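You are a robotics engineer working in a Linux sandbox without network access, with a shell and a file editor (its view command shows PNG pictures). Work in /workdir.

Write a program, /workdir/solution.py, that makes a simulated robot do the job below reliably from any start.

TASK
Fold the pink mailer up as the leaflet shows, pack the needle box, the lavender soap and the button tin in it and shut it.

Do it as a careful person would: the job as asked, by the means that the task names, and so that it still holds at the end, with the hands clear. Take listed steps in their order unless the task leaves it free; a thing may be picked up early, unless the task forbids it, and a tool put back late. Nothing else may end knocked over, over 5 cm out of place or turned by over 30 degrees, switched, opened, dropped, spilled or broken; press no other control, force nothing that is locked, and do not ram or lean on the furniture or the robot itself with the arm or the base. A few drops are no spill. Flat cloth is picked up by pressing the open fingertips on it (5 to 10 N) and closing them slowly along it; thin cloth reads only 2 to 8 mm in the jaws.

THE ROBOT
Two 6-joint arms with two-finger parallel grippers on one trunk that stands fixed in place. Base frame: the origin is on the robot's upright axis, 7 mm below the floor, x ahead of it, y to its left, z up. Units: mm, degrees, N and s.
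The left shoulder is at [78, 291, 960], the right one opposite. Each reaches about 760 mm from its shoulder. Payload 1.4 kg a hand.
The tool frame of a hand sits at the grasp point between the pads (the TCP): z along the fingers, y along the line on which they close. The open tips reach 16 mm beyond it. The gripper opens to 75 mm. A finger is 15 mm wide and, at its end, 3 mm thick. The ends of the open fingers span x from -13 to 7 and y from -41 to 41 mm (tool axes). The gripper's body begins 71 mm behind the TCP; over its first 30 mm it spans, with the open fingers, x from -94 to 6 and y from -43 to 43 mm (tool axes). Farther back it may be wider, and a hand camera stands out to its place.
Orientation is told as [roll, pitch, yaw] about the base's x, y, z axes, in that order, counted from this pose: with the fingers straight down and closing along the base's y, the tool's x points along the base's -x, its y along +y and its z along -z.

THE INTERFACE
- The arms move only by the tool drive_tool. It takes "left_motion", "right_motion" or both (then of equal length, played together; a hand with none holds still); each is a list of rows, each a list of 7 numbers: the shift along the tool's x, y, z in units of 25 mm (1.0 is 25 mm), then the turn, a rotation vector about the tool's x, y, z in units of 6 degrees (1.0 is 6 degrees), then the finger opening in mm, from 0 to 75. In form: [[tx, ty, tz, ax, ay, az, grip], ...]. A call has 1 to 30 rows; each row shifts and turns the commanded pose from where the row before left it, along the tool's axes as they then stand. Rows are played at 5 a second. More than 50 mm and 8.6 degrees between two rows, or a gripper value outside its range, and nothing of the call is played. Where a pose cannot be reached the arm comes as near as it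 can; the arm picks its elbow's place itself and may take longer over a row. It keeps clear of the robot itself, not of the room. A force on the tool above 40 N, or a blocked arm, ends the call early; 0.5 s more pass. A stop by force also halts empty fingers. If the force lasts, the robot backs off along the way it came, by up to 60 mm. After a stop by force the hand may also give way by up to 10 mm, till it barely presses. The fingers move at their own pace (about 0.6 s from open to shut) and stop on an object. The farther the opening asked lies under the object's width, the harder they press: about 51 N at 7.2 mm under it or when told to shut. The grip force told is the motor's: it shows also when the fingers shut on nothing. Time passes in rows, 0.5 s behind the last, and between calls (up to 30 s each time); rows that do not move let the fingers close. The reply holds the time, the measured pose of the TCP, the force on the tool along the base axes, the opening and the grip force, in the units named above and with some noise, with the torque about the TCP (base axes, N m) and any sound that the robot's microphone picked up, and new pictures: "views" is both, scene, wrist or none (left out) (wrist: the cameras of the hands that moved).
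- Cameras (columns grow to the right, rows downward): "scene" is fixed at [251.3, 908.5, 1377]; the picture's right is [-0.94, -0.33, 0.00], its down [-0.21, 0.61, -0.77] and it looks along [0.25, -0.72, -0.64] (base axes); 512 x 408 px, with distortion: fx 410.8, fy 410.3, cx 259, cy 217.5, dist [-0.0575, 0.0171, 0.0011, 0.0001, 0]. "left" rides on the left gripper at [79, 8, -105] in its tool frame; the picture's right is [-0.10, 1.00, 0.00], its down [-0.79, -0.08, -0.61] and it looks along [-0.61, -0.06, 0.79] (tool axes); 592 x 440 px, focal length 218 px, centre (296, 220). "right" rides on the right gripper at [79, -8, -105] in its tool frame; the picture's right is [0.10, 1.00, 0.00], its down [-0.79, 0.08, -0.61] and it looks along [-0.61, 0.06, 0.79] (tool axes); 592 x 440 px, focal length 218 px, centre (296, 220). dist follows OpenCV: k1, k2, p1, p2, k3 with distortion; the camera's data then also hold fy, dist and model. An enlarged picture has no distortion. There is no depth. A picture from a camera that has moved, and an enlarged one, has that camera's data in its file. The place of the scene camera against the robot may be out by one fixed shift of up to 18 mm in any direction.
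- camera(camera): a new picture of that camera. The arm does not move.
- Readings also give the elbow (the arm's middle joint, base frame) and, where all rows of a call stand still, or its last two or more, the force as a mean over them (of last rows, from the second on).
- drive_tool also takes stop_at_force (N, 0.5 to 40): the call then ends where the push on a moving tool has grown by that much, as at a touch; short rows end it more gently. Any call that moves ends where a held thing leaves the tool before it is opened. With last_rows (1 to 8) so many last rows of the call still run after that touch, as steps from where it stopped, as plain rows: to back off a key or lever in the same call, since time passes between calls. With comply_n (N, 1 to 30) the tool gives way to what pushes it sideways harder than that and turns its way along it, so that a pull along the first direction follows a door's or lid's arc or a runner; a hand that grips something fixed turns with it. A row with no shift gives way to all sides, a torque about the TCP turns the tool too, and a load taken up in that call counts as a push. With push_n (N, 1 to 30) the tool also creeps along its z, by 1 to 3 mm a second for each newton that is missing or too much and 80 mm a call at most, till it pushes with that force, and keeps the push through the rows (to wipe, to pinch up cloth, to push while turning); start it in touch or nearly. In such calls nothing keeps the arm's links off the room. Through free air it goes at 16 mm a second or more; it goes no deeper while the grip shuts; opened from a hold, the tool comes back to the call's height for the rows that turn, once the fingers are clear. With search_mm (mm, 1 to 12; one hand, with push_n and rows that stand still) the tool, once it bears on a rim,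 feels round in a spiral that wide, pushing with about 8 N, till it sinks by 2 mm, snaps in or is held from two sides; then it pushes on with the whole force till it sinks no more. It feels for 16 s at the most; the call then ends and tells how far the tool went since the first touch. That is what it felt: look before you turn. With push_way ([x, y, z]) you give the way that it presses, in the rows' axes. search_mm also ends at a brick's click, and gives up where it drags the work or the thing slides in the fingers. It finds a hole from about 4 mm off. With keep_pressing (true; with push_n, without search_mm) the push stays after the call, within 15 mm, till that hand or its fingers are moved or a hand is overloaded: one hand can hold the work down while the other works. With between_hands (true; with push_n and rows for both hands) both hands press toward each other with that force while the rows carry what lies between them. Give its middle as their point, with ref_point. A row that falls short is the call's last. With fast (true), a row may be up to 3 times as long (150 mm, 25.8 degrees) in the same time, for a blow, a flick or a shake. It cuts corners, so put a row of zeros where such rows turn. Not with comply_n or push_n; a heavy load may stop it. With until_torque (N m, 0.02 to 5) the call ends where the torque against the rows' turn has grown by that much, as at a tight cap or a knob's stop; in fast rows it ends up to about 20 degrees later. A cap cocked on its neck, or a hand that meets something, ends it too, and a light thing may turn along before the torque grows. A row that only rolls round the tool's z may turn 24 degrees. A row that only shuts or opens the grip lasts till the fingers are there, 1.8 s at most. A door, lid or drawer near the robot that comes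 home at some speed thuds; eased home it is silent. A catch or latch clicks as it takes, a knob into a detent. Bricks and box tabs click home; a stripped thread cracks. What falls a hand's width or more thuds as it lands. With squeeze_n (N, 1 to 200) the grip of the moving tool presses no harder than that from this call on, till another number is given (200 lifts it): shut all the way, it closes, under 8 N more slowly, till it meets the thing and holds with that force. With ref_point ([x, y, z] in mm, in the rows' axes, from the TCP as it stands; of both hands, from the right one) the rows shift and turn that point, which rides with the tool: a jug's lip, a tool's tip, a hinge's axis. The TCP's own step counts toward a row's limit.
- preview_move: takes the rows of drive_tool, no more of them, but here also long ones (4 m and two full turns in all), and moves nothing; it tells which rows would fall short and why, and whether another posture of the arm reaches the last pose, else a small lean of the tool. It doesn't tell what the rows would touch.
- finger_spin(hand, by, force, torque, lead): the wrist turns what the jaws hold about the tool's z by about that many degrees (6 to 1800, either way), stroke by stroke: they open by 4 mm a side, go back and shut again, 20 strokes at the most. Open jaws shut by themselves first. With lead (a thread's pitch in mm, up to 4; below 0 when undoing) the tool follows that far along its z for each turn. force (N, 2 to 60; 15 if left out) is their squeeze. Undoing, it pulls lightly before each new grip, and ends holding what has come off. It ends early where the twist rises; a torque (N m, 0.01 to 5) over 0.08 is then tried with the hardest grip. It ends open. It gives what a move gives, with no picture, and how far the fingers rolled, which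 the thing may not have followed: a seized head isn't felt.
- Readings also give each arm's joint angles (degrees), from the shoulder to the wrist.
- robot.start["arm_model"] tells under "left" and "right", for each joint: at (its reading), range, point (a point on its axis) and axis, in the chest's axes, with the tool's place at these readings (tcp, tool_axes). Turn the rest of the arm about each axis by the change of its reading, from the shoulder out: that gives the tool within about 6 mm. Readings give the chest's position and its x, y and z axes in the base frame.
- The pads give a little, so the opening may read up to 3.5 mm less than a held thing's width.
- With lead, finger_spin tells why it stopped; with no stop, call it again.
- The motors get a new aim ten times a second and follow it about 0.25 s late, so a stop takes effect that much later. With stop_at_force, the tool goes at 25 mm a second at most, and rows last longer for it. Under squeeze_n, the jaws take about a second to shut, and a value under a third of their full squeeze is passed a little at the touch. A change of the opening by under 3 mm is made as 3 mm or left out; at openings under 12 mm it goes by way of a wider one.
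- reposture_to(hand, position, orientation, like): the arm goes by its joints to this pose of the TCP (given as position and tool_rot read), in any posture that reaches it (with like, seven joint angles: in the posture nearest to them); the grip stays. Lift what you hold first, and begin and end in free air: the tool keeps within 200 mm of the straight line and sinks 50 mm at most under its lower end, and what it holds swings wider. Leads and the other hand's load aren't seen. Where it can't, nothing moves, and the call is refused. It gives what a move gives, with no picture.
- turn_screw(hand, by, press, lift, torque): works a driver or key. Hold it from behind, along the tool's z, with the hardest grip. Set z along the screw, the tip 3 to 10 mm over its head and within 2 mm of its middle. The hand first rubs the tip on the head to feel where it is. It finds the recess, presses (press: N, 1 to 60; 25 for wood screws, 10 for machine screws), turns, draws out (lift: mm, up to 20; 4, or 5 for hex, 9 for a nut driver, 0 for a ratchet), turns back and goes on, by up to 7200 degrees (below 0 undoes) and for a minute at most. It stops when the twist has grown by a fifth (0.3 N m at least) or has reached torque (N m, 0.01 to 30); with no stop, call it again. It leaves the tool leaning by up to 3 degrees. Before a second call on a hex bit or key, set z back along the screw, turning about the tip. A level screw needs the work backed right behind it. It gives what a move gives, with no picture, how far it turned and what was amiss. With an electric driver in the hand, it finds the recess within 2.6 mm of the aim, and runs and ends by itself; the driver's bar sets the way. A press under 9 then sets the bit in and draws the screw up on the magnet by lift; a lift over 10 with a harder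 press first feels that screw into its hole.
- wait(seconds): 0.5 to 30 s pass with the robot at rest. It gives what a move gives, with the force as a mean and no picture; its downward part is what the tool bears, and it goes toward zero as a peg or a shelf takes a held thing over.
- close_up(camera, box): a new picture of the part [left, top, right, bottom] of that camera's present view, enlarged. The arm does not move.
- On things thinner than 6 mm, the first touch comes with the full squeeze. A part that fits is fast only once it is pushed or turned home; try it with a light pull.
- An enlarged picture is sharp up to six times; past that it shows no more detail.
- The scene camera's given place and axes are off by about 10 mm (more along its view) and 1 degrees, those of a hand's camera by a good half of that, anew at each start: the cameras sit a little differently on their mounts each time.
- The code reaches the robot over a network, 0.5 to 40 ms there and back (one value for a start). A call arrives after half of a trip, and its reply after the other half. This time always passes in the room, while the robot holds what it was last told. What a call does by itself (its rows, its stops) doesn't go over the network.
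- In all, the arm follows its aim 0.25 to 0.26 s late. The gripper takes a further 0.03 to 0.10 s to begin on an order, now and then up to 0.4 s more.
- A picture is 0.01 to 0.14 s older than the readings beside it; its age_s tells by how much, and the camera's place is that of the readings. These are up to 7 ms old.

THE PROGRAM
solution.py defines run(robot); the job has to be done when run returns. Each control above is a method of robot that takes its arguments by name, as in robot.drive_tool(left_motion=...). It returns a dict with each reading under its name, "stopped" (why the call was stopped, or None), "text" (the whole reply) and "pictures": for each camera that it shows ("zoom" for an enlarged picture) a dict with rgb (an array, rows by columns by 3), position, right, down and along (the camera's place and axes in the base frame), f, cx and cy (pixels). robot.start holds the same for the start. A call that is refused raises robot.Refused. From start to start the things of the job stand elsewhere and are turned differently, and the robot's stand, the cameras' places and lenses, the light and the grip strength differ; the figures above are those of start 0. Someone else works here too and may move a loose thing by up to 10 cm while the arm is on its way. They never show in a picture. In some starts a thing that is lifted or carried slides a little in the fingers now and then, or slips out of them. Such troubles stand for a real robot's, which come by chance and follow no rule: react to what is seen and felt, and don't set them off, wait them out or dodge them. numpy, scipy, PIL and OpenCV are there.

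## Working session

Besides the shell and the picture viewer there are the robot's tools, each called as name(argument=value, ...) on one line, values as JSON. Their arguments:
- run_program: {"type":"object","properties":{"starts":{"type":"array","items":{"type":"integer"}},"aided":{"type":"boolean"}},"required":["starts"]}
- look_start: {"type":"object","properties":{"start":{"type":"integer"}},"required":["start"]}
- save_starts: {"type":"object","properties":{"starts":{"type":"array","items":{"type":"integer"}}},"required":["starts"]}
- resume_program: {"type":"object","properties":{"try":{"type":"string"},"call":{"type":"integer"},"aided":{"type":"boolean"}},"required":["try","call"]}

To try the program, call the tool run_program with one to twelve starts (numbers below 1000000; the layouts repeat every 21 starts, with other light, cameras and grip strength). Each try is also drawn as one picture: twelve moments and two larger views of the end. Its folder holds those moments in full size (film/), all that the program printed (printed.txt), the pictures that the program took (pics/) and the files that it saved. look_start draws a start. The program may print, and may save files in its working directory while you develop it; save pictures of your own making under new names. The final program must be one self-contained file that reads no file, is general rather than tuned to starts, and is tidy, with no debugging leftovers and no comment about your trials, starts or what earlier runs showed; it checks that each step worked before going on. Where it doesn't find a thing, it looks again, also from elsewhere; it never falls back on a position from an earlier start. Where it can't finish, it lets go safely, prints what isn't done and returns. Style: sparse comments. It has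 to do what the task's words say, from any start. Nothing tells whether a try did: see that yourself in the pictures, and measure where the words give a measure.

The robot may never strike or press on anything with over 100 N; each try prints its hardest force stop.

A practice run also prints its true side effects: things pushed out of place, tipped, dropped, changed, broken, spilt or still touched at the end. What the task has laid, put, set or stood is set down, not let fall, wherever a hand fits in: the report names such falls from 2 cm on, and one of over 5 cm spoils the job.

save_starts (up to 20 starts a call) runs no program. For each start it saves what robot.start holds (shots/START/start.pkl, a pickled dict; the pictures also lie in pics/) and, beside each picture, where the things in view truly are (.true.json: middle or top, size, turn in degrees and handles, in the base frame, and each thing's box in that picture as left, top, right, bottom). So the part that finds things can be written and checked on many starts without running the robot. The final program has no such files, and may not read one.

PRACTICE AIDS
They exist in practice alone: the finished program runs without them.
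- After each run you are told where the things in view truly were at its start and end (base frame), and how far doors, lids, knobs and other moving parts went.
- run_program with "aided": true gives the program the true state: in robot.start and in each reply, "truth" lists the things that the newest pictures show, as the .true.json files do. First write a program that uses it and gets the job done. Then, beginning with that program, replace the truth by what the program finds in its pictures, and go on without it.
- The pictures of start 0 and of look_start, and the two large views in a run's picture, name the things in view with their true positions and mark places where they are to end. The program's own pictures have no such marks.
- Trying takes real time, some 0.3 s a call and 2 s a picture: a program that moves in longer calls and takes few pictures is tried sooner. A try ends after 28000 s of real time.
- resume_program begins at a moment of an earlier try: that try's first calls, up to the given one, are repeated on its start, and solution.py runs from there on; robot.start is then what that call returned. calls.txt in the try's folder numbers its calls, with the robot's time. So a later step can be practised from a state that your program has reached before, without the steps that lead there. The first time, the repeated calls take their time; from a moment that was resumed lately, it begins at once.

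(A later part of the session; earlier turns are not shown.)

View /workdir/runs/143_start224/film.png

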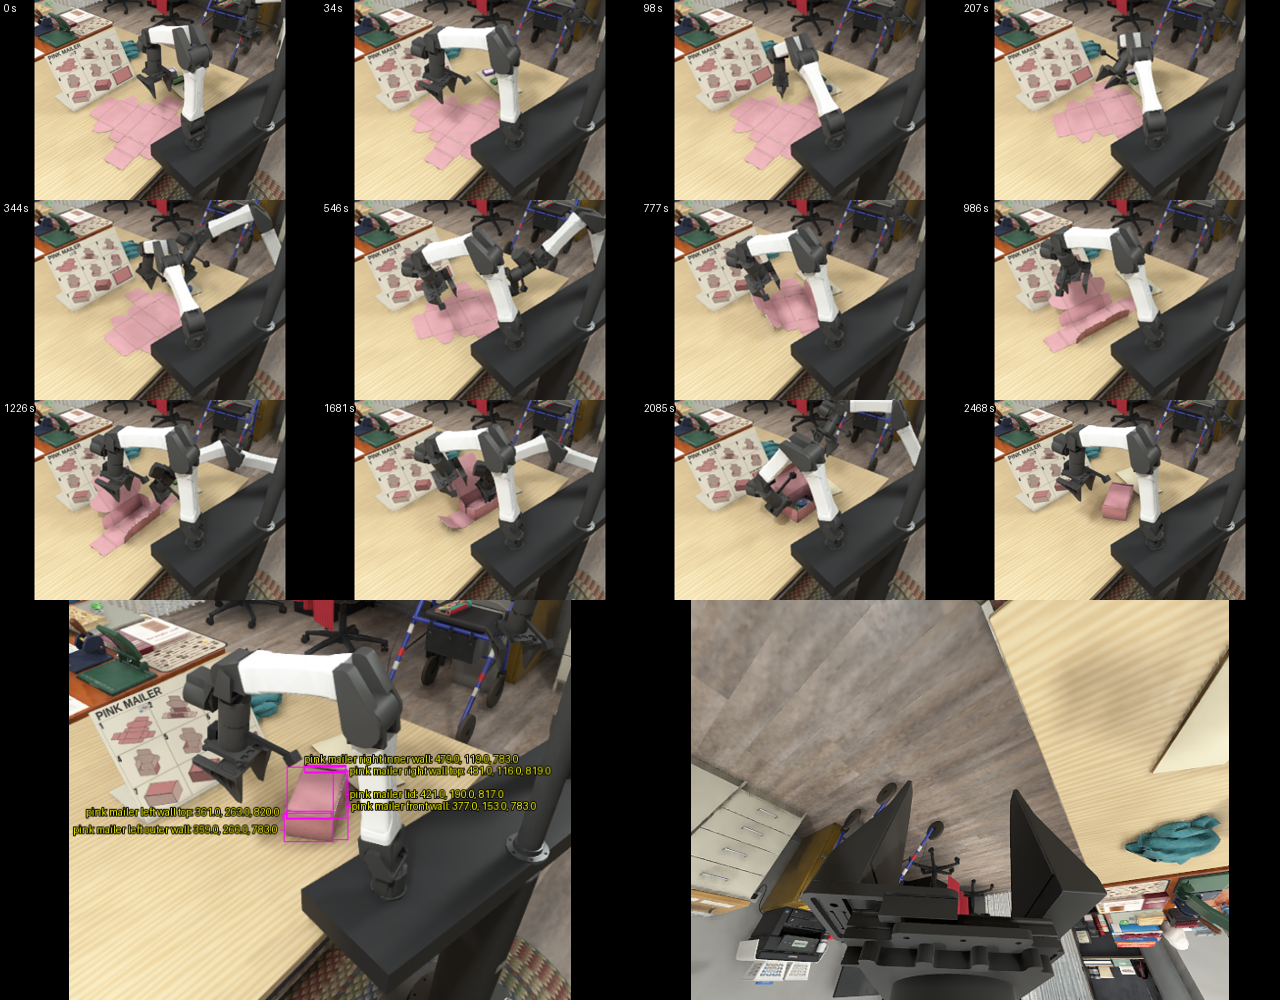

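run_program(starts=[213,232,234,235,236,239,240,242,244,245,247,251])

```text
start 213: the program ran to its end; ended at 1881 s after 784 calls; force stops 0; side effects: none; picture: runs/144_start213/film.png
truly, at the start (base frame, mm): pink mailer middle [438.0, 219.0, 748.0], turned -35.0 degrees; needle box middle [556.0, -175.0, 763.0], turned -98.0 degrees; pink mailer inside top [440.0, 222.0, 750.0], turned -35.0 degrees; lavender soap middle [649.0, -195.0, 763.0], turned -107.0 degrees; button tin middle [464.0, -155.0, 763.0], turned -102.0 degrees; pink mailer left front ear middle [287.0, 212.0, 748.0], turned to -0.0 degrees (shut 90.0, open 0.0); pink mailer front wall middle [385.0, 143.0, 748.0], turned to 0.0 degrees (shut 90.0, open 0.0); pink mailer left outer wall middle [327.0, 296.0, 748.0], turned to -0.0 degrees (shut 90.0, open 0.0); pink mailer left wall top middle [294.0, 318.0, 748.0], turned to 0.0 degrees (shut 90.0, open 0.0); pink mailer right front ear middle [485.0, 75.0, 748.0], turned to -0.0 degrees (shut 90.0, open 0.0); pink mailer left inner wall middle [262.0, 341.0, 748.0], turned to 0.0 degrees (shut 90.0, open 0.0); pink mailer left back ear middle [391.0, 363.0, 748.0], turned to 0.0 degrees (shut 90.0, open 0.0); pink mailer back wall middle [491.0, 295.0, 748.0], turned to -0.0 degrees (shut 90.0, open 0.0); pink mailer right outer wall middle [549.0, 142.0, 748.0], turned to -0.0 degrees (shut 90.0, open 0.0); pink mailer right wall top middle [582.0, 119.0, 748.0], turned to 0.0 degrees (shut 90.0, open 0.0); pink mailer right back ear middle [589.0, 226.0, 748.0], turned to 0.0 degrees (shut 90.0, open 0.0)
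truly, at the end (base frame, mm): pink mailer left wall top middle [382.0, 206.0, 821.0], turned to 88.3 degrees (shut 90.0, open 0.0); pink mailer left outer wall middle [381.0, 209.0, 785.0], turned to 89.6 degrees (shut 90.0, open 0.0); pink mailer left lid wing middle [386.0, 198.0, 792.0], turned to 91.0 degrees (shut 90.0, open 0.0); pink mailer lid middle [410.0, 115.0, 819.0], turned to 91.4 degrees (shut 90.0, open 0.0); pink mailer back wall middle [463.0, 131.0, 785.0], turned to 91.0 degrees (shut 90.0, open 0.0); pink mailer tuck flap middle [358.0, 99.0, 783.0], turned to 88.3 degrees (shut 90.0, open 0.0); pink mailer front wall middle [355.0, 98.0, 784.0], turned to 89.3 degrees (shut 90.0, open 0.0); narrow cream board middle [557.0, -175.0, 751.0], turned -102.0 degrees
truly, parts that move: pink mailer left front ear turns from 90 (shut) to 0 (open) degrees: -0 at the start, -54.6 to 145.1 on the way, 89.5 at the end; pink mailer front wall turns from 90 (shut) to 0 (open) degrees: 0 at the start, 0 to 154.1 on the way, 89.3 at the end; pink mailer left outer wall turns from 90 (shut) to 0 (open) degrees: -0 at the start, -0 to 90.3 on the way, 89.6 at the end; pink mailer left wall top turns from 90 (shut) to 0 (open) degrees: 0 at the start, -0.1 to 91.3 on the way, 88.3 at the end; pink mailer right front ear turns from 90 (shut) to 0 (open) degrees: -0 at the start, -53 to 142.3 on the way, 89.5 at the end; pink mailer left inner wall turns from 90 (shut) to 0 (open) degrees: 0 at the start, -0.1 to 129.1 on the way, 91.1 at the end; pink mailer left back ear turns from 90 (shut) to 0 (open) degrees: 0 at the start, -15.5 to 141.7 on the way, 89.5 at the end; pink mailer back wall turns from 90 (shut) to 0 (open) degrees: -0 at the start, -1.1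 to 142.1 on the way, 91 at the end
The mailer is folded, packed and shut.

start 232: the program ran to its end; ended at 1833 s after 786 calls; force stops 1, the hardest at 40 N; side effects: none; picture: runs/144_start232/film.png
truly, at the start (base frame, mm): pink mailer middle [431.0, 182.0, 751.0], turned -70.0 degrees; needle box middle [375.0, -245.0, 766.0], turned 26.0 degrees; pink mailer inside top [435.0, 183.0, 753.0], turned -70.0 degrees; lavender soap middle [339.0, -157.0, 766.0], turned 17.0 degrees; button tin middle [411.0, -333.0, 766.0], turned 22.0 degrees; pink mailer front wall middle [344.0, 150.0, 751.0], turned to 0.0 degrees (shut 90.0, open 0.0); pink mailer right front ear middle [386.0, 37.0, 751.0], turned to -0.0 degrees (shut 90.0, open 0.0); pink mailer left front ear middle [304.0, 263.0, 751.0], turned to -0.0 degrees (shut 90.0, open 0.0); narrow cream board middle [375.0, -245.0, 754.0], turned 22.0 degrees; pink mailer right outer wall middle [477.0, 55.0, 751.0], turned to -0.0 degrees (shut 90.0, open 0.0); pink mailer left outer wall middle [385.0, 308.0, 751.0], turned to -0.0 degrees (shut 90.0, open 0.0); pink mailer right wall top middle [491.0, 17.0, 751.0], turned to 0.0 degrees (shut 90.0, open 0.0); pink mailer left wall top middle [372.0, 346.0, 751.0], turned to 0.0 degrees (shut 90.0, open 0.0); pink mailer back wall middle [519.0, 213.0, 751.0], turned to -0.0 degrees (shut 90.0, open 0.0); pink mailer right inner wall middle [504.0, -20.0, 751.0], turned to 0.0 degrees (shut 90.0, open 0.0); pink mailer left inner wall middle [358.0, 383.0, 751.0], turned to 0.0 degrees (shut 90.0, open 0.0)
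truly, at the end (base frame, mm): narrow cream board middle [376.0, -245.0, 754.0], turned 22.0 degrees; pink mailer left wall top middle [405.0, 114.0, 824.0], turned to 88.5 degrees (shut 90.0, open 0.0); pink mailer left outer wall middle [404.0, 117.0, 788.0], turned to 89.6 degrees (shut 90.0, open 0.0); pink mailer left inner wall middle [407.0, 110.0, 789.0], turned to 90.9 degrees (shut 90.0, open 0.0); pink mailer left lid wing middle [410.0, 106.0, 795.0], turned to 91.9 degrees (shut 90.0, open 0.0); pink mailer left front ear middle [376.0, 102.0, 787.0], turned to 89.5 degrees (shut 90.0, open 0.0); pink mailer right wall top middle [473.0, -64.0, 824.0], turned to 88.6 degrees (shut 90.0, open 0.0); pink mailer right outer wall middle [474.0, -67.0, 788.0], turned to 89.6 degrees (shut 90.0, open 0.0); pink mailer right inner wall middle [472.0, -61.0, 789.0], turned to 90.8 degrees (shut 90.0, open 0.0); pink mailer lid middle [440.0, 25.0, 822.0], turned to 91.5 degrees (shut 90.0, open 0.0)
truly, parts that move: pink mailer front wall turns from 90 (shut) to 0 (open) degrees: 0 at the start, 0 to 154.9 on the way, 89.4 at the end; pink mailer right front ear turns from 90 (shut) to 0 (open) degrees: -0 at the start, -54.8 to 143.7 on the way, 89.5 at the end; pink mailer left front ear turns from 90 (shut) to 0 (open) degrees: -0 at the start, -57.2 to 145 on the way, 89.5 at the end; pink mailer right outer wall turns from 90 (shut) to 0 (open) degrees: -0 at the start, -2.2 to 90.9 on the way, 89.6 at the end; pink mailer left outer wall turns from 90 (shut) to 0 (open) degrees: -0 at the start, -0 to 90.4 on the way, 89.6 at the end; pink mailer right wall top turns from 90 (shut) to 0 (open) degrees: 0 at the start, -0.1 to 91.4 on the way, 88.6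 at the end; pink mailer left wall top turns from 90 (shut) to 0 (open) degrees: 0 at the start, -0.6 to 90.9 on the way, 88.5 at the end; pink mailer back wall turns from 90 (shut) to 0 (open) degrees: -0 at the start, -1.3 to 145 on the way, 90.9 at the end
The mailer is folded, packed and shut.

start 234: the program ran to its end; ended at 1821 s after 754 calls; force stops 0; side effects: none; picture: runs/144_start234/film.png
truly, at the start (base frame, mm): pink mailer middle [438.0, 219.0, 740.0], turned -35.0 degrees; needle box middle [556.0, -175.0, 755.0], turned -98.0 degrees; pink mailer inside top [440.0, 222.0, 742.0], turned -35.0 degrees; lavender soap middle [649.0, -195.0, 755.0], turned -107.0 degrees; button tin middle [464.0, -155.0, 755.0], turned -102.0 degrees; pink mailer left front ear middle [287.0, 212.0, 740.0], turned to -0.0 degrees (shut 90.0, open 0.0); pink mailer front wall middle [385.0, 143.0, 740.0], turned to 0.0 degrees (shut 90.0, open 0.0); pink mailer left outer wall middle [327.0, 296.0, 740.0], turned to -0.0 degrees (shut 90.0, open 0.0); pink mailer left wall top middle [294.0, 318.0, 740.0], turned to 0.0 degrees (shut 90.0, open 0.0); pink mailer left inner wall middle [262.0, 341.0, 740.0], turned to 0.0 degrees (shut 90.0, open 0.0); pink mailer left back ear middle [391.0, 363.0, 740.0], turned to 0.0 degrees (shut 90.0, open 0.0); pink mailer back wall middle [491.0, 295.0, 740.0], turned to -0.0 degrees (shut 90.0, open 0.0); pink mailer right front ear middle [485.0, 75.0, 740.0], turned to -0.0 degrees (shut 90.0, open 0.0); pink mailer right outer wall middle [549.0, 142.0, 740.0], turned to -0.0 degrees (shut 90.0, open 0.0); pink mailer right back ear middle [589.0, 226.0, 740.0], turned to 0.0 degrees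 (shut 90.0, open 0.0); pink mailer right wall top middle [582.0, 119.0, 740.0], turned to 0.0 degrees (shut 90.0, open 0.0)
truly, at the end (base frame, mm): pink mailer middle [408.0, 131.0, 740.0], turned -67.0 degrees; pink mailer left wall top middle [370.0, 219.0, 814.0], turned to 88.0 degrees (shut 90.0, open 0.0); pink mailer left outer wall middle [369.0, 222.0, 777.0], turned to 89.6 degrees (shut 90.0, open 0.0); pink mailer left lid wing middle [375.0, 212.0, 784.0], turned to 90.4 degrees (shut 90.0, open 0.0); pink mailer lid middle [408.0, 132.0, 811.0], turned to 91.4 degrees (shut 90.0, open 0.0); pink mailer back wall middle [459.0, 154.0, 777.0], turned to 91.0 degrees (shut 90.0, open 0.0); pink mailer front wall middle [356.0, 109.0, 777.0], turned to 89.3 degrees (shut 90.0, open 0.0); narrow cream board middle [561.0, -167.0, 743.0], turned -105.0 degrees; pink mailer right wall top middle [446.0, 44.0, 813.0], turned to 91.8 degrees (shut 90.0, open 0.0)
truly, parts that move: pink mailer left front ear turns from 90 (shut) to 0 (open) degrees: -0 at the start, -54.3 to 144.7 on the way, 89.5 at the end; pink mailer front wall turns from 90 (shut) to 0 (open) degrees: 0 at the start, 0 to 154.1 on the way, 89.3 at the end; pink mailer left outer wall turns from 90 (shut) to 0 (open) degrees: -0 at the start, -0 to 90.3 on the way, 89.6 at the end; pink mailer left wall top turns from 90 (shut) to 0 (open) degrees: 0 at the start, -0.5 to 90.7 on the way, 88 at the end; pink mailer left inner wall turns from 90 (shut) to 0 (open) degrees: 0 at the start, 0 to 130.7 on the way, 91.4 at the end; pink mailer left back ear turns from 90 (shut) to 0 (open) degrees: 0 at the start, -16.6 to 140.1 on the way, 89.5 at the end; pink mailer back wall turns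 from 90 (shut) to 0 (open) degrees: -0 at the start, -1.4 to 142.7 on the way, 91 at the end; pink mailer right front ear turns from 90 (shut) to 0 (open) degrees: -0 at the start, -52.4 to 145 on the way, 89.5 at the end
The mailer is folded, packed and shut.

start 235: the program ran to its end; ended at 1772 s after 747 calls; force stops 0; side effects: none; picture: runs/144_start235/film.png
truly, at the start (base frame, mm): pink mailer middle [402.0, 229.0, 748.0], turned -148.0 degrees; needle box middle [359.0, -264.0, 762.0], turned 16.0 degrees; pink mailer inside top [404.0, 225.0, 749.0], turned -148.0 degrees; lavender soap middle [338.0, -171.0, 763.0], turned 7.0 degrees; button tin middle [379.0, -357.0, 763.0], turned 12.0 degrees; pink mailer right outer wall middle [287.0, 158.0, 748.0], turned to -0.0 degrees (shut 90.0, open 0.0); pink mailer right back ear middle [347.0, 88.0, 748.0], turned to 0.0 degrees (shut 90.0, open 0.0); pink mailer right wall top middle [253.0, 137.0, 748.0], turned to 0.0 degrees (shut 90.0, open 0.0); narrow cream board middle [359.0, -264.0, 750.0], turned 12.0 degrees; pink mailer right inner wall middle [219.0, 117.0, 748.0], turned to 0.0 degrees (shut 90.0, open 0.0); pink mailer right front ear middle [251.0, 244.0, 748.0], turned to -0.0 degrees (shut 90.0, open 0.0); pink mailer right lid wing middle [401.0, 12.0, 748.0], turned to 0.0 degrees (shut 90.0, open 0.0); pink mailer back wall middle [450.0, 149.0, 748.0], turned to -0.0 degrees (shut 90.0, open 0.0); pink mailer front wall middle [353.0, 308.0, 748.0], turned to 0.0 degrees (shut 90.0, open 0.0); pink mailer lid middle [498.0, 72.0, 748.0], turned to -0.0 degrees (shut 90.0, open 0.0); pink mailer left back ear middle [552.0, 214.0, 748.0], turned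 to 0.0 degrees (shut 90.0, open 0.0)
truly, at the end (base frame, mm): pink mailer middle [422.0, 25.0, 748.0], turned -71.0 degrees; narrow cream board middle [359.0, -264.0, 750.0], turned 12.0 degrees; pink mailer left wall top middle [391.0, 114.0, 821.0], turned to 88.1 degrees (shut 90.0, open 0.0); pink mailer left outer wall middle [390.0, 118.0, 785.0], turned to 89.6 degrees (shut 90.0, open 0.0); pink mailer left lid wing middle [396.0, 108.0, 792.0], turned to 89.2 degrees (shut 90.0, open 0.0); pink mailer right wall top middle [454.0, -65.0, 821.0], turned to 90.0 degrees (shut 90.0, open 0.0); pink mailer right outer wall middle [455.0, -69.0, 785.0], turned to 89.6 degrees (shut 90.0, open 0.0); pink mailer right inner wall middle [452.0, -62.0, 785.0], turned to 89.4 degrees (shut 90.0, open 0.0); pink mailer lid middle [423.0, 25.0, 819.0], turned to 91.5 degrees (shut 90.0, open 0.0)
truly, parts that move: pink mailer right outer wall turns from 90 (shut) to 0 (open) degrees: -0 at the start, -2.1 to 92.5 on the way, 89.6 at the end; pink mailer right back ear turns from 90 (shut) to 0 (open) degrees: 0 at the start, -24.5 to 145.7 on the way, 89.5 at the end; pink mailer right wall top turns from 90 (shut) to 0 (open) degrees: 0 at the start, -0.1 to 91.2 on the way, 90 at the end; pink mailer right inner wall turns from 90 (shut) to 0 (open) degrees: 0 at the start, 0 to 129.5 on the way, 89.4 at the end; pink mailer right front ear turns from 90 (shut) to 0 (open) degrees: -0 at the start, -55.9 to 144.4 on the way, 89.5 at the end; pink mailer right lid wing turns from 90 (shut) to 0 (open) degrees: 0 at the start, -0.4 to 164.3 on the way, 91.9 at the end; pink mailer back wall turns from 90 (shut) to 0 (open) degrees: -0 at the start, -1 to 145.7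 on the way, 90.9 at the end; pink mailer front wall turns from 90 (shut) to 0 (open) degrees: 0 at the start, 0 to 154.8 on the way, 89.4 at the end
The mailer is folded, packed and shut.

start 236: the program ran to its end; ended at 1856 s after 784 calls; force stops 0; side effects: none; picture: runs/144_start236/film.png
truly, at the start (base frame, mm): pink mailer middle [447.0, 288.0, 746.0], turned -128.0 degrees; needle box middle [536.0, -220.0, 760.0], turned -111.0 degrees; pink mailer inside top [450.0, 286.0, 747.0], turned -128.0 degrees; lavender soap middle [622.0, -261.0, 761.0], turned -120.0 degrees; button tin middle [450.0, -180.0, 761.0], turned -115.0 degrees; pink mailer right outer wall middle [364.0, 182.0, 746.0], turned to -0.0 degrees (shut 90.0, open 0.0); pink mailer right wall top middle [339.0, 151.0, 746.0], turned to 0.0 degrees (shut 90.0, open 0.0); pink mailer right front ear middle [301.0, 250.0, 746.0], turned to -0.0 degrees (shut 90.0, open 0.0); pink mailer right inner wall middle [315.0, 120.0, 746.0], turned to 0.0 degrees (shut 90.0, open 0.0); pink mailer right back ear middle [445.0, 137.0, 746.0], turned to 0.0 degrees (shut 90.0, open 0.0); pink mailer front wall middle [374.0, 345.0, 746.0], turned to 0.0 degrees (shut 90.0, open 0.0); pink mailer back wall middle [520.0, 231.0, 746.0], turned to -0.0 degrees (shut 90.0, open 0.0); pink mailer right lid wing middle [521.0, 85.0, 746.0], turned to 0.0 degrees (shut 90.0, open 0.0); pink mailer lid middle [592.0, 174.0, 746.0], turned to -0.0 degrees (shut 90.0, open 0.0); pink mailer left front ear middle [449.0, 439.0, 746.0], turned to -0.0 degrees (shut 90.0, open 0.0); pink mailer left outer wall middle [531.0, 394.0, 746.0], turned to -0.0 degrees (shut 90.0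, open 0.0)
truly, at the end (base frame, mm): pink mailer left wall top middle [380.0, 178.0, 819.0], turned to 88.6 degrees (shut 90.0, open 0.0); pink mailer left outer wall middle [379.0, 181.0, 783.0], turned to 89.6 degrees (shut 90.0, open 0.0); pink mailer left lid wing middle [385.0, 170.0, 790.0], turned to 92.9 degrees (shut 90.0, open 0.0); pink mailer lid middle [413.0, 89.0, 817.0], turned to 91.4 degrees (shut 90.0, open 0.0); narrow cream board middle [536.0, -220.0, 748.0], turned -115.0 degrees; pink mailer back wall middle [465.0, 108.0, 783.0], turned to 91.0 degrees (shut 90.0, open 0.0); pink mailer tuck flap middle [362.0, 70.0, 781.0], turned to 88.3 degrees (shut 90.0, open 0.0); pink mailer front wall middle [359.0, 69.0, 782.0], turned to 89.3 degrees (shut 90.0, open 0.0)
truly, parts that move: pink mailer right outer wall turns from 90 (shut) to 0 (open) degrees: -0 at the start, -1.9 to 92.9 on the way, 89.6 at the end; pink mailer right wall top turns from 90 (shut) to 0 (open) degrees: 0 at the start, -0.1 to 91.1 on the way, 88.7 at the end; pink mailer right front ear turns from 90 (shut) to 0 (open) degrees: -0 at the start, -53.4 to 144.3 on the way, 89.5 at the end; pink mailer right inner wall turns from 90 (shut) to 0 (open) degrees: 0 at the start, 0 to 127.2 on the way, 90.8 at the end; pink mailer right back ear turns from 90 (shut) to 0 (open) degrees: 0 at the start, -14.6 to 146.2 on the way, 89.5 at the end; pink mailer front wall turns from 90 (shut) to 0 (open) degrees: 0 at the start, 0 to 153.8 on the way, 89.3 at the end; pink mailer back wall turns from 90 (shut) to 0 (open) degrees: -0 at the start, -0.1 to 142.1 on the way, 91 at the end; pink mailer right lid wing turns from 90 (shut) to 0 (open) degrees: 0 at the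 start, -0.3 to 161.2 on the way, 93.6 at the end
The mailer is folded, packed and shut.

start 239: the program ran to its end; ended at 1698 s after 705 calls; force stops 0; side effects: none; picture: runs/144_start239/film.png
truly, at the start (base frame, mm): pink mailer middle [448.0, 91.0, 738.0], turned -105.0 degrees; needle box middle [539.0, -342.0, 753.0], turned 143.0 degrees; pink mailer inside top [452.0, 90.0, 740.0], turned -105.0 degrees; lavender soap middle [477.0, -414.0, 753.0], turned 134.0 degrees; button tin middle [601.0, -270.0, 753.0], turned 139.0 degrees; pink mailer right front ear middle [328.0, -1.0, 738.0], turned to -0.0 degrees (shut 90.0, open 0.0); pink mailer front wall middle [359.0, 115.0, 738.0], turned to 0.0 degrees (shut 90.0, open 0.0); pink mailer right outer wall middle [413.0, -40.0, 738.0], turned to -0.0 degrees (shut 90.0, open 0.0); pink mailer right wall top middle [403.0, -78.0, 738.0], turned to 0.0 degrees (shut 90.0, open 0.0); pink mailer right inner wall middle [392.0, -116.0, 738.0], turned to 0.0 degrees (shut 90.0, open 0.0); pink mailer left front ear middle [391.0, 231.0, 738.0], turned to -0.0 degrees (shut 90.0, open 0.0); pink mailer right back ear middle [505.0, -49.0, 738.0], turned to 0.0 degrees (shut 90.0, open 0.0); pink mailer back wall middle [538.0, 66.0, 738.0], turned to -0.0 degrees (shut 90.0, open 0.0); pink mailer left outer wall middle [483.0, 221.0, 738.0], turned to -0.0 degrees (shut 90.0, open 0.0); pink mailer left wall top middle [494.0, 260.0, 738.0], turned to 0.0 degrees (shut 90.0, open 0.0); pink mailer left back ear middle [568.0, 183.0, 738.0], turned to 0.0 degrees (shut 90.0, open 0.0)
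truly, at the end (base frame, mm): narrow cream board middle [539.0, -342.0, 741.0], turned 139.0 degrees; pink mailer right wall top middle [468.0, -111.0, 812.0], turned to 88.4 degrees (shut 90.0, open 0.0); pink mailer right front ear middle [438.0, -122.0, 774.0], turned to 89.5 degrees (shut 90.0, open 0.0); pink mailer left wall top middle [403.0, 68.0, 811.0], turned to 89.3 degrees (shut 90.0, open 0.0); pink mailer right outer wall middle [469.0, -114.0, 775.0], turned to 89.6 degrees (shut 90.0, open 0.0); pink mailer right inner wall middle [466.0, -108.0, 776.0], turned to 91.0 degrees (shut 90.0, open 0.0); pink mailer right lid wing middle [466.0, -100.0, 782.0], turned to 95.7 degrees (shut 90.0, open 0.0); pink mailer left outer wall middle [402.0, 71.0, 775.0], turned to 89.6 degrees (shut 90.0, open 0.0); pink mailer left inner wall middle [404.0, 64.0, 776.0], turned to 90.1 degrees (shut 90.0, open 0.0); pink mailer left lid wing middle [408.0, 60.0, 782.0], turned to 92.4 degrees (shut 90.0, open 0.0); pink mailer front wall middle [382.0, -41.0, 775.0], turned to 89.3 degrees (shut 90.0, open 0.0); pink mailer tuck flap middle [384.0, -40.0, 774.0], turned to 88.3 degrees (shut 90.0, open 0.0)
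truly, parts that move: pink mailer right front ear turns from 90 (shut) to 0 (open) degrees: -0 at the start, -55 to 144.7 on the way, 89.5 at the end; pink mailer front wall turns from 90 (shut) to 0 (open) degrees: 0 at the start, 0 to 154.2 on the way, 89.3 at the end; pink mailer right outer wall turns from 90 (shut) to 0 (open) degrees: -0 at the start, -1.7 to 91 on the way, 89.6 at the end; pink mailer right wall top turns from 90 (shut) to 0 (open) degrees: 0 at the start, -0.8 to 91.2 on the way, 88.4 at the end; pink mailer right inner wall turns from 90 (shut) to 0 (open) degrees: 0 at the start, 0 to 132.9 on the way, 91 at the end; pink mailer left front ear turns from 90 (shut) to 0 (open) degrees: -0 at the start, -50.9 to 145.8 on the way, 89.5 at the end; pink mailer right back ear turns from 90 (shut) to 0 (open) degrees: 0 at the start, -16 to 145 on the way, 89.5 at the end; pink mailer back wall turns from 90 (shut) to 0 (open) degrees: -0 at the start, -1 to 142.6 on the way, 91 at the end
The mailer is folded, packed and shut.

start 240: the program ran to its end; ended at 1641 s after 689 calls; force stops 0; side effects: none; picture: runs/144_start240/film.png
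truly, at the start (base frame, mm): pink mailer middle [438.0, -27.0, 745.0], turned -31.0 degrees; needle box middle [362.0, -337.0, 760.0], turned 101.0 degrees; pink mailer inside top [440.0, -24.0, 747.0], turned -31.0 degrees; lavender soap middle [268.0, -349.0, 760.0], turned 92.0 degrees; button tin middle [457.0, -325.0, 760.0], turned 97.0 degrees; pink mailer left front ear middle [287.0, -43.0, 745.0], turned to -0.0 degrees (shut 90.0, open 0.0); pink mailer left outer wall middle [322.0, 43.0, 745.0], turned to -0.0 degrees (shut 90.0, open 0.0); pink mailer left wall top middle [288.0, 64.0, 745.0], turned to 0.0 degrees (shut 90.0, open 0.0); narrow cream board middle [362.0, -337.0, 748.0], turned 97.0 degrees; pink mailer left inner wall middle [255.0, 84.0, 745.0], turned to 0.0 degrees (shut 90.0, open 0.0); pink mailer front wall middle [389.0, -107.0, 745.0], turned to 0.0 degrees (shut 90.0, open 0.0); pink mailer left back ear middle [383.0, 113.0, 745.0], turned to 0.0 degrees (shut 90.0, open 0.0); pink mailer right front ear middle [493.0, -168.0, 745.0], turned to -0.0 degrees (shut 90.0, open 0.0); pink mailer back wall middle [486.0, 52.0, 745.0], turned to -0.0 degrees (shut 90.0, open 0.0); pink mailer left lid wing middle [436.0, 189.0, 745.0], turned to 0.0 degrees (shut 90.0, open 0.0); pink mailer right outer wall middle [553.0, -98.0, 745.0], turned to -0.0 degrees (shut 90.0, open 0.0)
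truly, at the end (base frame, mm): narrow cream board middle [363.0, -337.0, 748.0], turned 97.0 degrees; pink mailer right wall top middle [455.0, -103.0, 819.0], turned to 86.9 degrees (shut 90.0, open 0.0); pink mailer right front ear middle [426.0, -115.0, 781.0], turned to 89.5 degrees (shut 90.0, open 0.0); pink mailer right outer wall middle [456.0, -106.0, 782.0], turned to 89.6 degrees (shut 90.0, open 0.0); pink mailer right inner wall middle [453.0, -100.0, 783.0], turned to 92.5 degrees (shut 90.0, open 0.0); pink mailer right lid wing middle [453.0, -95.0, 789.0], turned to 89.2 degrees (shut 90.0, open 0.0); pink mailer left wall top middle [381.0, 72.0, 819.0], turned to 87.3 degrees (shut 90.0, open 0.0); pink mailer left outer wall middle [379.0, 75.0, 782.0], turned to 89.6 degrees (shut 90.0, open 0.0); pink mailer left lid wing middle [385.0, 66.0, 789.0], turned to 89.2 degrees (shut 90.0, open 0.0); pink mailer front wall middle [365.0, -38.0, 782.0], turned to 89.3 degrees (shut 90.0, open 0.0); pink mailer tuck flap middle [368.0, -37.0, 781.0], turned to 88.3 degrees (shut 90.0, open 0.0); pink mailer lid middle [418.0, -15.0, 816.0], turned to 91.4 degrees (shut 90.0, open 0.0)
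truly, parts that move: pink mailer left front ear turns from 90 (shut) to 0 (open) degrees: -0 at the start, -59.8 to 144.5 on the way, 89.5 at the end; pink mailer left outer wall turns from 90 (shut) to 0 (open) degrees: -0 at the start, -0.1 to 90.3 on the way, 89.6 at the end; pink mailer left wall top turns from 90 (shut) to 0 (open) degrees: 0 at the start, -0.8 to 90.6 on the way, 87.3 at the end; pink mailer left inner wall turns from 90 (shut) to 0 (open) degrees: 0 at the start, 0 to 129.9 on the way, 92.1 at the end; pink mailer front wall turns from 90 (shut) to 0 (open) degrees: 0 at the start, 0 to 155.8 on the way, 89.3 at the end; pink mailer left back ear turns from 90 (shut) to 0 (open) degrees: 0 at the start, -27.5 to 143.5 on the way, 89.5 at the end; pink mailer right front ear turns from 90 (shut) to 0 (open) degrees: -0 at the start, -59.8 to 145.3 on the way, 89.5 at the end; pink mailer back wall turns from 90 (shut) to 0 (open) degrees: -0 at the start, -1 to 146.7 on the way, 91 at the end
The mailer is folded, packed and shut.

start 242: the program ran to its end; ended at 1765 s after 737 calls; force stops 1, the hardest at 40 N; side effects: none; picture: runs/144_start242/film.png
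truly, at the start (base frame, mm): pink mailer middle [363.0, 178.0, 737.0], turned -151.0 degrees; needle box middle [429.0, -196.0, 751.0], turned 81.0 degrees; pink mailer inside top [365.0, 174.0, 738.0], turned -151.0 degrees; lavender soap middle [336.0, -175.0, 752.0], turned 72.0 degrees; button tin middle [521.0, -217.0, 752.0], turned 77.0 degrees; narrow cream board middle [429.0, -196.0, 739.0], turned 77.0 degrees; pink mailer right outer wall middle [245.0, 112.0, 737.0], turned to -0.0 degrees (shut 90.0, open 0.0); pink mailer right back ear middle [302.0, 39.0, 737.0], turned to 0.0 degrees (shut 90.0, open 0.0); pink mailer right wall top middle [210.0, 93.0, 737.0], turned to -0.0 degrees (shut 90.0, open 0.0); pink mailer right front ear middle [213.0, 200.0, 737.0], turned to -0.0 degrees (shut 90.0, open 0.0); pink mailer back wall middle [408.0, 96.0, 737.0], turned to -0.0 degrees (shut 90.0, open 0.0); pink mailer front wall middle [318.0, 259.0, 737.0], turned to 0.0 degrees (shut 90.0, open 0.0); pink mailer right lid wing middle [352.0, -39.0, 737.0], turned to 0.0 degrees (shut 90.0, open 0.0); pink mailer right inner wall middle [176.0, 74.0, 737.0], turned to -0.0 degrees (shut 90.0, open 0.0); pink mailer tuck flap middle [495.0, -61.0, 737.0], turned to -0.0 degrees (shut 90.0, open 0.0); pink mailer lid middle [452.0, 16.0, 737.0], turned to -0.0 degrees (shut 90.0, open 0.0)
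truly, at the end (base frame, mm): narrow cream board middle [429.0, -196.0, 739.0], turned 77.0 degrees; pink mailer left wall top middle [370.0, 118.0, 810.0], turned to 87.8 degrees (shut 90.0, open 0.0); pink mailer left outer wall middle [369.0, 121.0, 773.0], turned to 89.6 degrees (shut 90.0, open 0.0); pink mailer left lid wing middle [375.0, 111.0, 780.0], turned to 89.2 degrees (shut 90.0, open 0.0); pink mailer right wall top middle [443.0, -58.0, 810.0], turned to 87.6 degrees (shut 90.0, open 0.0); pink mailer right front ear middle [414.0, -70.0, 772.0], turned to 89.5 degrees (shut 90.0, open 0.0); pink mailer right outer wall middle [444.0, -61.0, 773.0], turned to 89.6 degrees (shut 90.0, open 0.0); pink mailer right inner wall middle [442.0, -55.0, 774.0], turned to 91.8 degrees (shut 90.0, open 0.0); pink mailer right lid wing middle [442.0, -49.0, 780.0], turned to 91.6 degrees (shut 90.0, open 0.0); pink mailer lid middle [407.0, 30.0, 807.0], turned to 91.5 degrees (shut 90.0, open 0.0)
truly, parts that move: pink mailer right outer wall turns from 90 (shut) to 0 (open) degrees: -0 at the start, -2.3 to 91.9 on the way, 89.6 at the end; pink mailer right back ear turns from 90 (shut) to 0 (open) degrees: 0 at the start, -28.1 to 145.8 on the way, 89.5 at the end; pink mailer right wall top turns from 90 (shut) to 0 (open) degrees: -0 at the start, -7.6 to 91 on the way, 87.6 at the end; pink mailer right front ear turns from 90 (shut) to 0 (open) degrees: -0 at the start, -67.5 to 145.1 on the way, 89.5 at the end; pink mailer back wall turns from 90 (shut) to 0 (open) degrees: -0 at the start, -0.1 to 147.4 on the way, 90.9 at the end; pink mailer front wall turns from 90 (shut) to 0 (open) degrees: 0 at the start, 0 to 158.2 on the way, 89.4 at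 the end; pink mailer right lid wing turns from 90 (shut) to 0 (open) degrees: 0 at the start, -1.4 to 165.3 on the way, 91.6 at the end; pink mailer right inner wall turns from 90 (shut) to 0 (open) degrees: -0 at the start, -1.3 to 131.8 on the way, 91.8 at the end
The mailer is folded, packed and shut.

start 244: the program ran to its end; ended at 1786 s after 751 calls; force stops 1, the hardest at 40 N; side effects: none; picture: runs/144_start244/film.png
truly, at the start (base frame, mm): pink mailer middle [427.0, 121.0, 738.0], turned -63.0 degrees; needle box middle [382.0, -280.0, 753.0], turned 104.0 degrees; pink mailer inside top [430.0, 123.0, 740.0], turned -63.0 degrees; lavender soap middle [289.0, -296.0, 753.0], turned 95.0 degrees; button tin middle [476.0, -264.0, 753.0], turned 100.0 degrees; pink mailer front wall middle [344.0, 79.0, 738.0], turned to 0.0 degrees (shut 90.0, open 0.0); pink mailer left front ear middle [291.0, 187.0, 738.0], turned to -0.0 degrees (shut 90.0, open 0.0); pink mailer right front ear middle [398.0, -28.0, 738.0], turned to -0.0 degrees (shut 90.0, open 0.0); narrow cream board middle [382.0, -280.0, 741.0], turned 100.0 degrees; pink mailer left outer wall middle [366.0, 241.0, 738.0], turned to -0.0 degrees (shut 90.0, open 0.0); pink mailer right outer wall middle [487.0, 0.0, 738.0], turned to -0.0 degrees (shut 90.0, open 0.0); pink mailer left wall top middle [348.0, 277.0, 738.0], turned to 0.0 degrees (shut 90.0, open 0.0); pink mailer right wall top middle [505.0, -36.0, 738.0], turned to 0.0 degrees (shut 90.0, open 0.0); pink mailer left inner wall middle [331.0, 312.0, 738.0], turned to 0.0 degrees (shut 90.0, open 0.0); pink mailer back wall middle [510.0, 162.0, 738.0], turned to -0.0 degrees (shut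 90.0, open 0.0); pink mailer right inner wall middle [522.0, -71.0, 738.0], turned to 0.0 degrees (shut 90.0, open 0.0)
truly, at the end (base frame, mm): narrow cream board middle [383.0, -280.0, 741.0], turned 100.0 degrees; pink mailer right wall top middle [449.0, -101.0, 811.0], turned to 88.3 degrees (shut 90.0, open 0.0); pink mailer right front ear middle [420.0, -114.0, 773.0], turned to 89.5 degrees (shut 90.0, open 0.0); pink mailer right outer wall middle [451.0, -104.0, 775.0], turned to 89.6 degrees (shut 90.0, open 0.0); pink mailer right inner wall middle [448.0, -98.0, 775.0], turned to 91.1 degrees (shut 90.0, open 0.0); pink mailer left wall top middle [373.0, 73.0, 811.0], turned to 89.6 degrees (shut 90.0, open 0.0); pink mailer right lid wing middle [448.0, -93.0, 782.0], turned to 90.8 degrees (shut 90.0, open 0.0); pink mailer left outer wall middle [372.0, 76.0, 775.0], turned to 89.6 degrees (shut 90.0, open 0.0); pink mailer left lid wing middle [378.0, 66.0, 782.0], turned to 90.8 degrees (shut 90.0, open 0.0); pink mailer front wall middle [359.0, -37.0, 774.0], turned to 89.4 degrees (shut 90.0, open 0.0); pink mailer tuck flap middle [362.0, -36.0, 773.0], turned to 88.2 degrees (shut 90.0, open 0.0)
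truly, parts that move: pink mailer front wall turns from 90 (shut) to 0 (open) degrees: 0 at the start, 0 to 150.6 on the way, 89.4 at the end; pink mailer left front ear turns from 90 (shut) to 0 (open) degrees: -0 at the start, -41.7 to 145.1 on the way, 89.5 at the end; pink mailer right front ear turns from 90 (shut) to 0 (open) degrees: -0 at the start, -37.9 to 144.8 on the way, 89.5 at the end; pink mailer left outer wall turns from 90 (shut) to 0 (open) degrees: -0 at the start, -0 to 90.4 on the way, 89.6 at the end; pink mailer right outer wall turns from 90 (shut) to 0 (open) degrees: -0 at the start, -0 to 92.1 on the way, 89.6 at the end; pink mailer left wall top turns from 90 (shut) to 0 (open) degrees: 0 at the start, -0.1 to 91.5 on the way, 89.6 at the end; pink mailer right wall top turns from 90 (shut) to 0 (open) degrees: 0 at the start, -0.9 to 90.5 on the way, 88.3 at the end; pink mailer left inner wall turns from 90 (shut) to 0 (open) degrees: 0 at the start, 0 to 130.5 on the way, 89.8 at the end
The mailer is folded, packed and shut.

start 245: the program ran to its end; ended at 2315 s after 910 calls; force stops 1, the hardest at 40 N; side effects: none; picture: runs/144_start245/film.png
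truly, at the start (base frame, mm): pink mailer middle [331.0, 326.0, 734.0], turned -72.0 degrees; needle box middle [515.0, -26.0, 748.0], turned -94.0 degrees; pink mailer inside top [334.0, 328.0, 735.0], turned -72.0 degrees; lavender soap middle [609.0, -39.0, 749.0], turned -103.0 degrees; button tin middle [421.0, -12.0, 749.0], turned -98.0 degrees; pink mailer right outer wall middle [373.0, 198.0, 734.0], turned to -0.0 degrees (shut 90.0, open 0.0); pink mailer back wall middle [419.0, 355.0, 734.0], turned to -0.0 degrees (shut 90.0, open 0.0); pink mailer right back ear middle [455.0, 241.0, 734.0], turned to 0.0 degrees (shut 90.0, open 0.0); pink mailer front wall middle [242.0, 298.0, 734.0], turned to 0.0 degrees (shut 90.0, open 0.0); pink mailer right front ear middle [281.0, 184.0, 734.0], turned to -0.0 degrees (shut 90.0, open 0.0); pink mailer right wall top middle [385.0, 160.0, 734.0], turned to 0.0 degrees (shut 90.0, open 0.0); pink mailer right inner wall middle [397.0, 123.0, 734.0], turned to 0.0 degrees (shut 90.0, open 0.0); pink mailer right lid wing middle [541.0, 275.0, 734.0], turned to 0.0 degrees (shut 90.0, open 0.0); pink mailer lid middle [506.0, 384.0, 734.0], turned to -0.0 degrees (shut 90.0, open 0.0); pink mailer left outer wall middle [289.0, 455.0, 734.0], turned to -0.0 degrees (shut 90.0, open 0.0); pink mailer left back ear middle [380.0, 469.0, 734.0], turned to 0.0 degrees (shut 90.0, open 0.0)
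truly, at the end (base frame, mm): pink mailer middle [407.0, 197.0, 734.0], turned -50.0 degrees; pink mailer left wall top middle [346.0, 270.0, 807.0], turned to 87.3 degrees (shut 90.0, open 0.0); pink mailer left lid wing middle [353.0, 264.0, 777.0], turned to 91.3 degrees (shut 90.0, open 0.0); pink mailer left outer wall middle [344.0, 272.0, 770.0], turned to 89.6 degrees (shut 90.0, open 0.0); pink mailer lid middle [407.0, 197.0, 804.0], turned to 91.4 degrees (shut 90.0, open 0.0); pink mailer back wall middle [450.0, 233.0, 770.0], turned to 91.0 degrees (shut 90.0, open 0.0); pink mailer tuck flap middle [366.0, 162.0, 769.0], turned to 88.3 degrees (shut 90.0, open 0.0); pink mailer front wall middle [364.0, 160.0, 770.0], turned to 89.3 degrees (shut 90.0, open 0.0); pink mailer right wall top middle [468.0, 124.0, 807.0], turned to 87.6 degrees (shut 90.0, open 0.0); pink mailer right inner wall middle [466.0, 127.0, 771.0], turned to 91.8 degrees (shut 90.0, open 0.0); pink mailer right outer wall middle [470.0, 121.0, 770.0], turned to 89.6 degrees (shut 90.0, open 0.0)
truly, parts that move: pink mailer right outer wall turns from 90 (shut) to 0 (open) degrees: -0 at the start, -4.5 to 90.4 on the way, 89.6 at the end; pink mailer back wall turns from 90 (shut) to 0 (open) degrees: -0 at the start, -1.3 to 145.6 on the way, 91 at the end; pink mailer right back ear turns from 90 (shut) to 0 (open) degrees: 0 at the start, -24.3 to 146.7 on the way, 89.5 at the end; pink mailer front wall turns from 90 (shut) to 0 (open) degrees: 0 at the start, 0 to 148.7 on the way, 89.3 at the end; pink mailer right front ear turns from 90 (shut) to 0 (open) degrees: -0 at the start, -33.1 to 144.4 on the way, 89.5 at the end; pink mailer right wall top turns from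 90 (shut) to 0 (open) degrees: 0 at the start, -0.5 to 91.1 on the way, 87.6 at the end; pink mailer right inner wall turns from 90 (shut) to 0 (open) degrees: 0 at the start, 0 to 128.8 on the way, 91.8 at the end; pink mailer right lid wing turns from 90 (shut) to 0 (open) degrees: 0 at the start, -0.3 to 160.2 on the way, 89.4 at the end
The mailer is folded, packed and shut.

start 247: the program ran to its end; ended at 1901 s after 785 calls; force stops 0; side effects: none; picture: runs/144_start247/film.png
truly, at the start (base frame, mm): pink mailer middle [457.0, 249.0, 737.0], turned 156.0 degrees; needle box middle [520.0, -233.0, 752.0], turned 21.0 degrees; pink mailer inside top [455.0, 245.0, 739.0], turned 156.0 degrees; lavender soap middle [492.0, -142.0, 752.0], turned 12.0 degrees; button tin middle [547.0, -324.0, 752.0], turned 17.0 degrees; pink mailer right back ear middle [310.0, 215.0, 737.0], turned to 0.0 degrees (shut 90.0, open 0.0); pink mailer back wall middle [419.0, 164.0, 737.0], turned to -0.0 degrees (shut 90.0, open 0.0); pink mailer right lid wing middle [277.0, 128.0, 737.0], turned to 0.0 degrees (shut 90.0, open 0.0); pink mailer lid middle [381.0, 81.0, 737.0], turned to -0.0 degrees (shut 90.0, open 0.0); pink mailer right outer wall middle [334.0, 304.0, 737.0], turned to -0.0 degrees (shut 90.0, open 0.0); pink mailer right wall top middle [297.0, 321.0, 737.0], turned to 0.0 degrees (shut 90.0, open 0.0); pink mailer right inner wall middle [261.0, 337.0, 737.0], turned to 0.0 degrees (shut 90.0, open 0.0); pink mailer tuck flap middle [346.0, 1.0, 737.0], turned to -0.0 degrees (shut 90.0, open 0.0); pink mailer left back ear middle [529.0, 116.0, 737.0], turned to 0.0 degrees (shut 90.0, open 0.0); pink mailer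 left lid wing middle [486.0, 35.0, 737.0], turned to 0.0 degrees (shut 90.0, open 0.0); pink mailer right front ear middle [385.0, 382.0, 737.0], turned to -0.0 degrees (shut 90.0, open 0.0)
truly, at the end (base frame, mm): narrow cream board middle [520.0, -233.0, 740.0], turned 17.0 degrees; pink mailer left wall top middle [414.0, 128.0, 811.0], turned to 86.0 degrees (shut 90.0, open 0.0); pink mailer left outer wall middle [414.0, 131.0, 774.0], turned to 89.6 degrees (shut 90.0, open 0.0); pink mailer left inner wall middle [415.0, 124.0, 775.0], turned to 93.5 degrees (shut 90.0, open 0.0); pink mailer left lid wing middle [418.0, 119.0, 781.0], turned to 92.4 degrees (shut 90.0, open 0.0); pink mailer right wall top middle [441.0, -60.0, 810.0], turned to 92.0 degrees (shut 90.0, open 0.0); pink mailer right outer wall middle [442.0, -64.0, 774.0], turned to 89.6 degrees (shut 90.0, open 0.0); pink mailer right inner wall middle [441.0, -57.0, 774.0], turned to 87.5 degrees (shut 90.0, open 0.0); pink mailer right lid wing middle [442.0, -52.0, 781.0], turned to 89.2 degrees (shut 90.0, open 0.0); pink mailer lid middle [428.0, 34.0, 808.0], turned to 91.4 degrees (shut 90.0, open 0.0)
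truly, parts that move: pink mailer right back ear turns from 90 (shut) to 0 (open) degrees: 0 at the start, -13.7 to 145.4 on the way, 89.5 at the end; pink mailer back wall turns from 90 (shut) to 0 (open) degrees: -0 at the start, -0 to 141.7 on the way, 91 at the end; pink mailer right lid wing turns from 90 (shut) to 0 (open) degrees: 0 at the start, -0.8 to 165.5 on the way, 89.2 at the end; pink mailer lid turns from 90 (shut) to 0 (open) degrees: -0 at the start, -77.3 to 106 on the way, 91.4 at the end; pink mailer right outer wall turns from 90 (shut) to 0 (open) degrees: -0 at the start, -1.8 to 91.5 on the way, 89.6 at the end; pink mailer right wall top turns from 90 (shut) to 0 (open) degrees: 0 at the start, -2.7 to 94.8 on the way, 92 at the end; pink mailer right inner wall turns from 90 (shut) to 0 (open) degrees: 0 at the start, -0.3 to 132.6 on the way, 87.5 at the end; pink mailer tuck flap turns from 90 (shut) to 0 (open) degrees: -0 at the start, -0.3 to 125.3 on the way, 88.2 at the end
The mailer is folded, packed and shut.

start 251: the program ran to its end; ended at 1751 s after 732 calls; force stops 0; side effects: none; picture: runs/144_start251/film.png
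truly, at the start (base frame, mm): pink mailer middle [463.0, 57.0, 735.0], turned -96.0 degrees; needle box middle [541.0, -369.0, 750.0], turned 62.0 degrees; pink mailer inside top [467.0, 57.0, 737.0], turned -96.0 degrees; lavender soap middle [461.0, -319.0, 750.0], turned 53.0 degrees; button tin middle [622.0, -420.0, 750.0], turned 58.0 degrees; pink mailer front wall middle [371.0, 67.0, 735.0], turned to 0.0 degrees (shut 90.0, open 0.0); pink mailer right front ear middle [359.0, -52.0, 735.0], turned to -0.0 degrees (shut 90.0, open 0.0); pink mailer left front ear middle [386.0, 187.0, 735.0], turned to -0.0 degrees (shut 90.0, open 0.0); pink mailer right outer wall middle [448.0, -77.0, 735.0], turned to -0.0 degrees (shut 90.0, open 0.0); pink mailer right inner wall middle [439.0, -156.0, 735.0], turned to 0.0 degrees (shut 90.0, open 0.0); pink mailer right wall top middle [444.0, -117.0, 735.0], turned to 0.0 degrees (shut 90.0, open 0.0); pink mailer left outer wall middle [478.0, 191.0, 735.0], turned to -0.0 degrees (shut 90.0, open 0.0); narrow cream board middle [541.0, -369.0, 738.0], turned 58.0 degrees; pink mailer left wall top middle [483.0, 231.0, 735.0], turned to 0.0 degrees (shut 90.0, open 0.0); pink mailer back wall middle [556.0, 47.0, 735.0], turned to -0.0 degrees (shut 90.0, open 0.0); pink mailer right back ear middle [541.0, -73.0, 735.0], turned to 0.0 degrees (shut 90.0, open 0.0)
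truly, at the end (base frame, mm): narrow cream board middle [541.0, -369.0, 738.0], turned 58.0 degrees; pink mailer right wall top middle [459.0, -114.0, 808.0], turned to 87.8 degrees (shut 90.0, open 0.0); pink mailer right front ear middle [429.0, -125.0, 771.0], turned to 89.5 degrees (shut 90.0, open 0.0); pink mailer left wall top middle [391.0, 64.0, 808.0], turned to 86.1 degrees (shut 90.0, open 0.0); pink mailer right outer wall middle [460.0, -117.0, 772.0], turned to 89.6 degrees (shut 90.0, open 0.0); pink mailer right inner wall middle [457.0, -110.0, 773.0], turned to 91.6 degrees (shut 90.0, open 0.0); pink mailer right lid wing middle [457.0, -105.0, 779.0], turned to 91.3 degrees (shut 90.0, open 0.0); pink mailer left outer wall middle [389.0, 67.0, 772.0], turned to 89.6 degrees (shut 90.0, open 0.0); pink mailer left lid wing middle [396.0, 56.0, 779.0], turned to 92.5 degrees (shut 90.0, open 0.0); pink mailer front wall middle [371.0, -45.0, 771.0], turned to 89.3 degrees (shut 90.0, open 0.0); pink mailer tuck flap middle [374.0, -44.0, 771.0], turned to 88.3 degrees (shut 90.0, open 0.0)
truly, parts that move: pink mailer front wall turns from 90 (shut) to 0 (open) degrees: 0 at the start, 0 to 149.5 on the way, 89.3 at the end; pink mailer right front ear turns from 90 (shut) to 0 (open) degrees: -0 at the start, -35.3 to 145.1 on the way, 89.5 at the end; pink mailer left front ear turns from 90 (shut) to 0 (open) degrees: -0 at the start, -37.4 to 144.9 on the way, 89.5 at the end; pink mailer right outer wall turns from 90 (shut) to 0 (open) degrees: -0 at the start, -5 to 92.1 on the way, 89.6 at the end; pink mailer right inner wall turns from 90 (shut) to 0 (open) degrees: 0 at the start, 0 to 130.2 on the way, 91.6 at the end; pink mailer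 right wall top turns from 90 (shut) to 0 (open) degrees: 0 at the start, -0.2 to 90.2 on the way, 87.8 at the end; pink mailer left outer wall turns from 90 (shut) to 0 (open) degrees: -0 at the start, -0.3 to 90.3 on the way, 89.6 at the end; pink mailer left wall top turns from 90 (shut) to 0 (open) degrees: 0 at the start, -1.8 to 88.8 on the way, 86.1 at the end
The mailer is folded, packed and shut.
```

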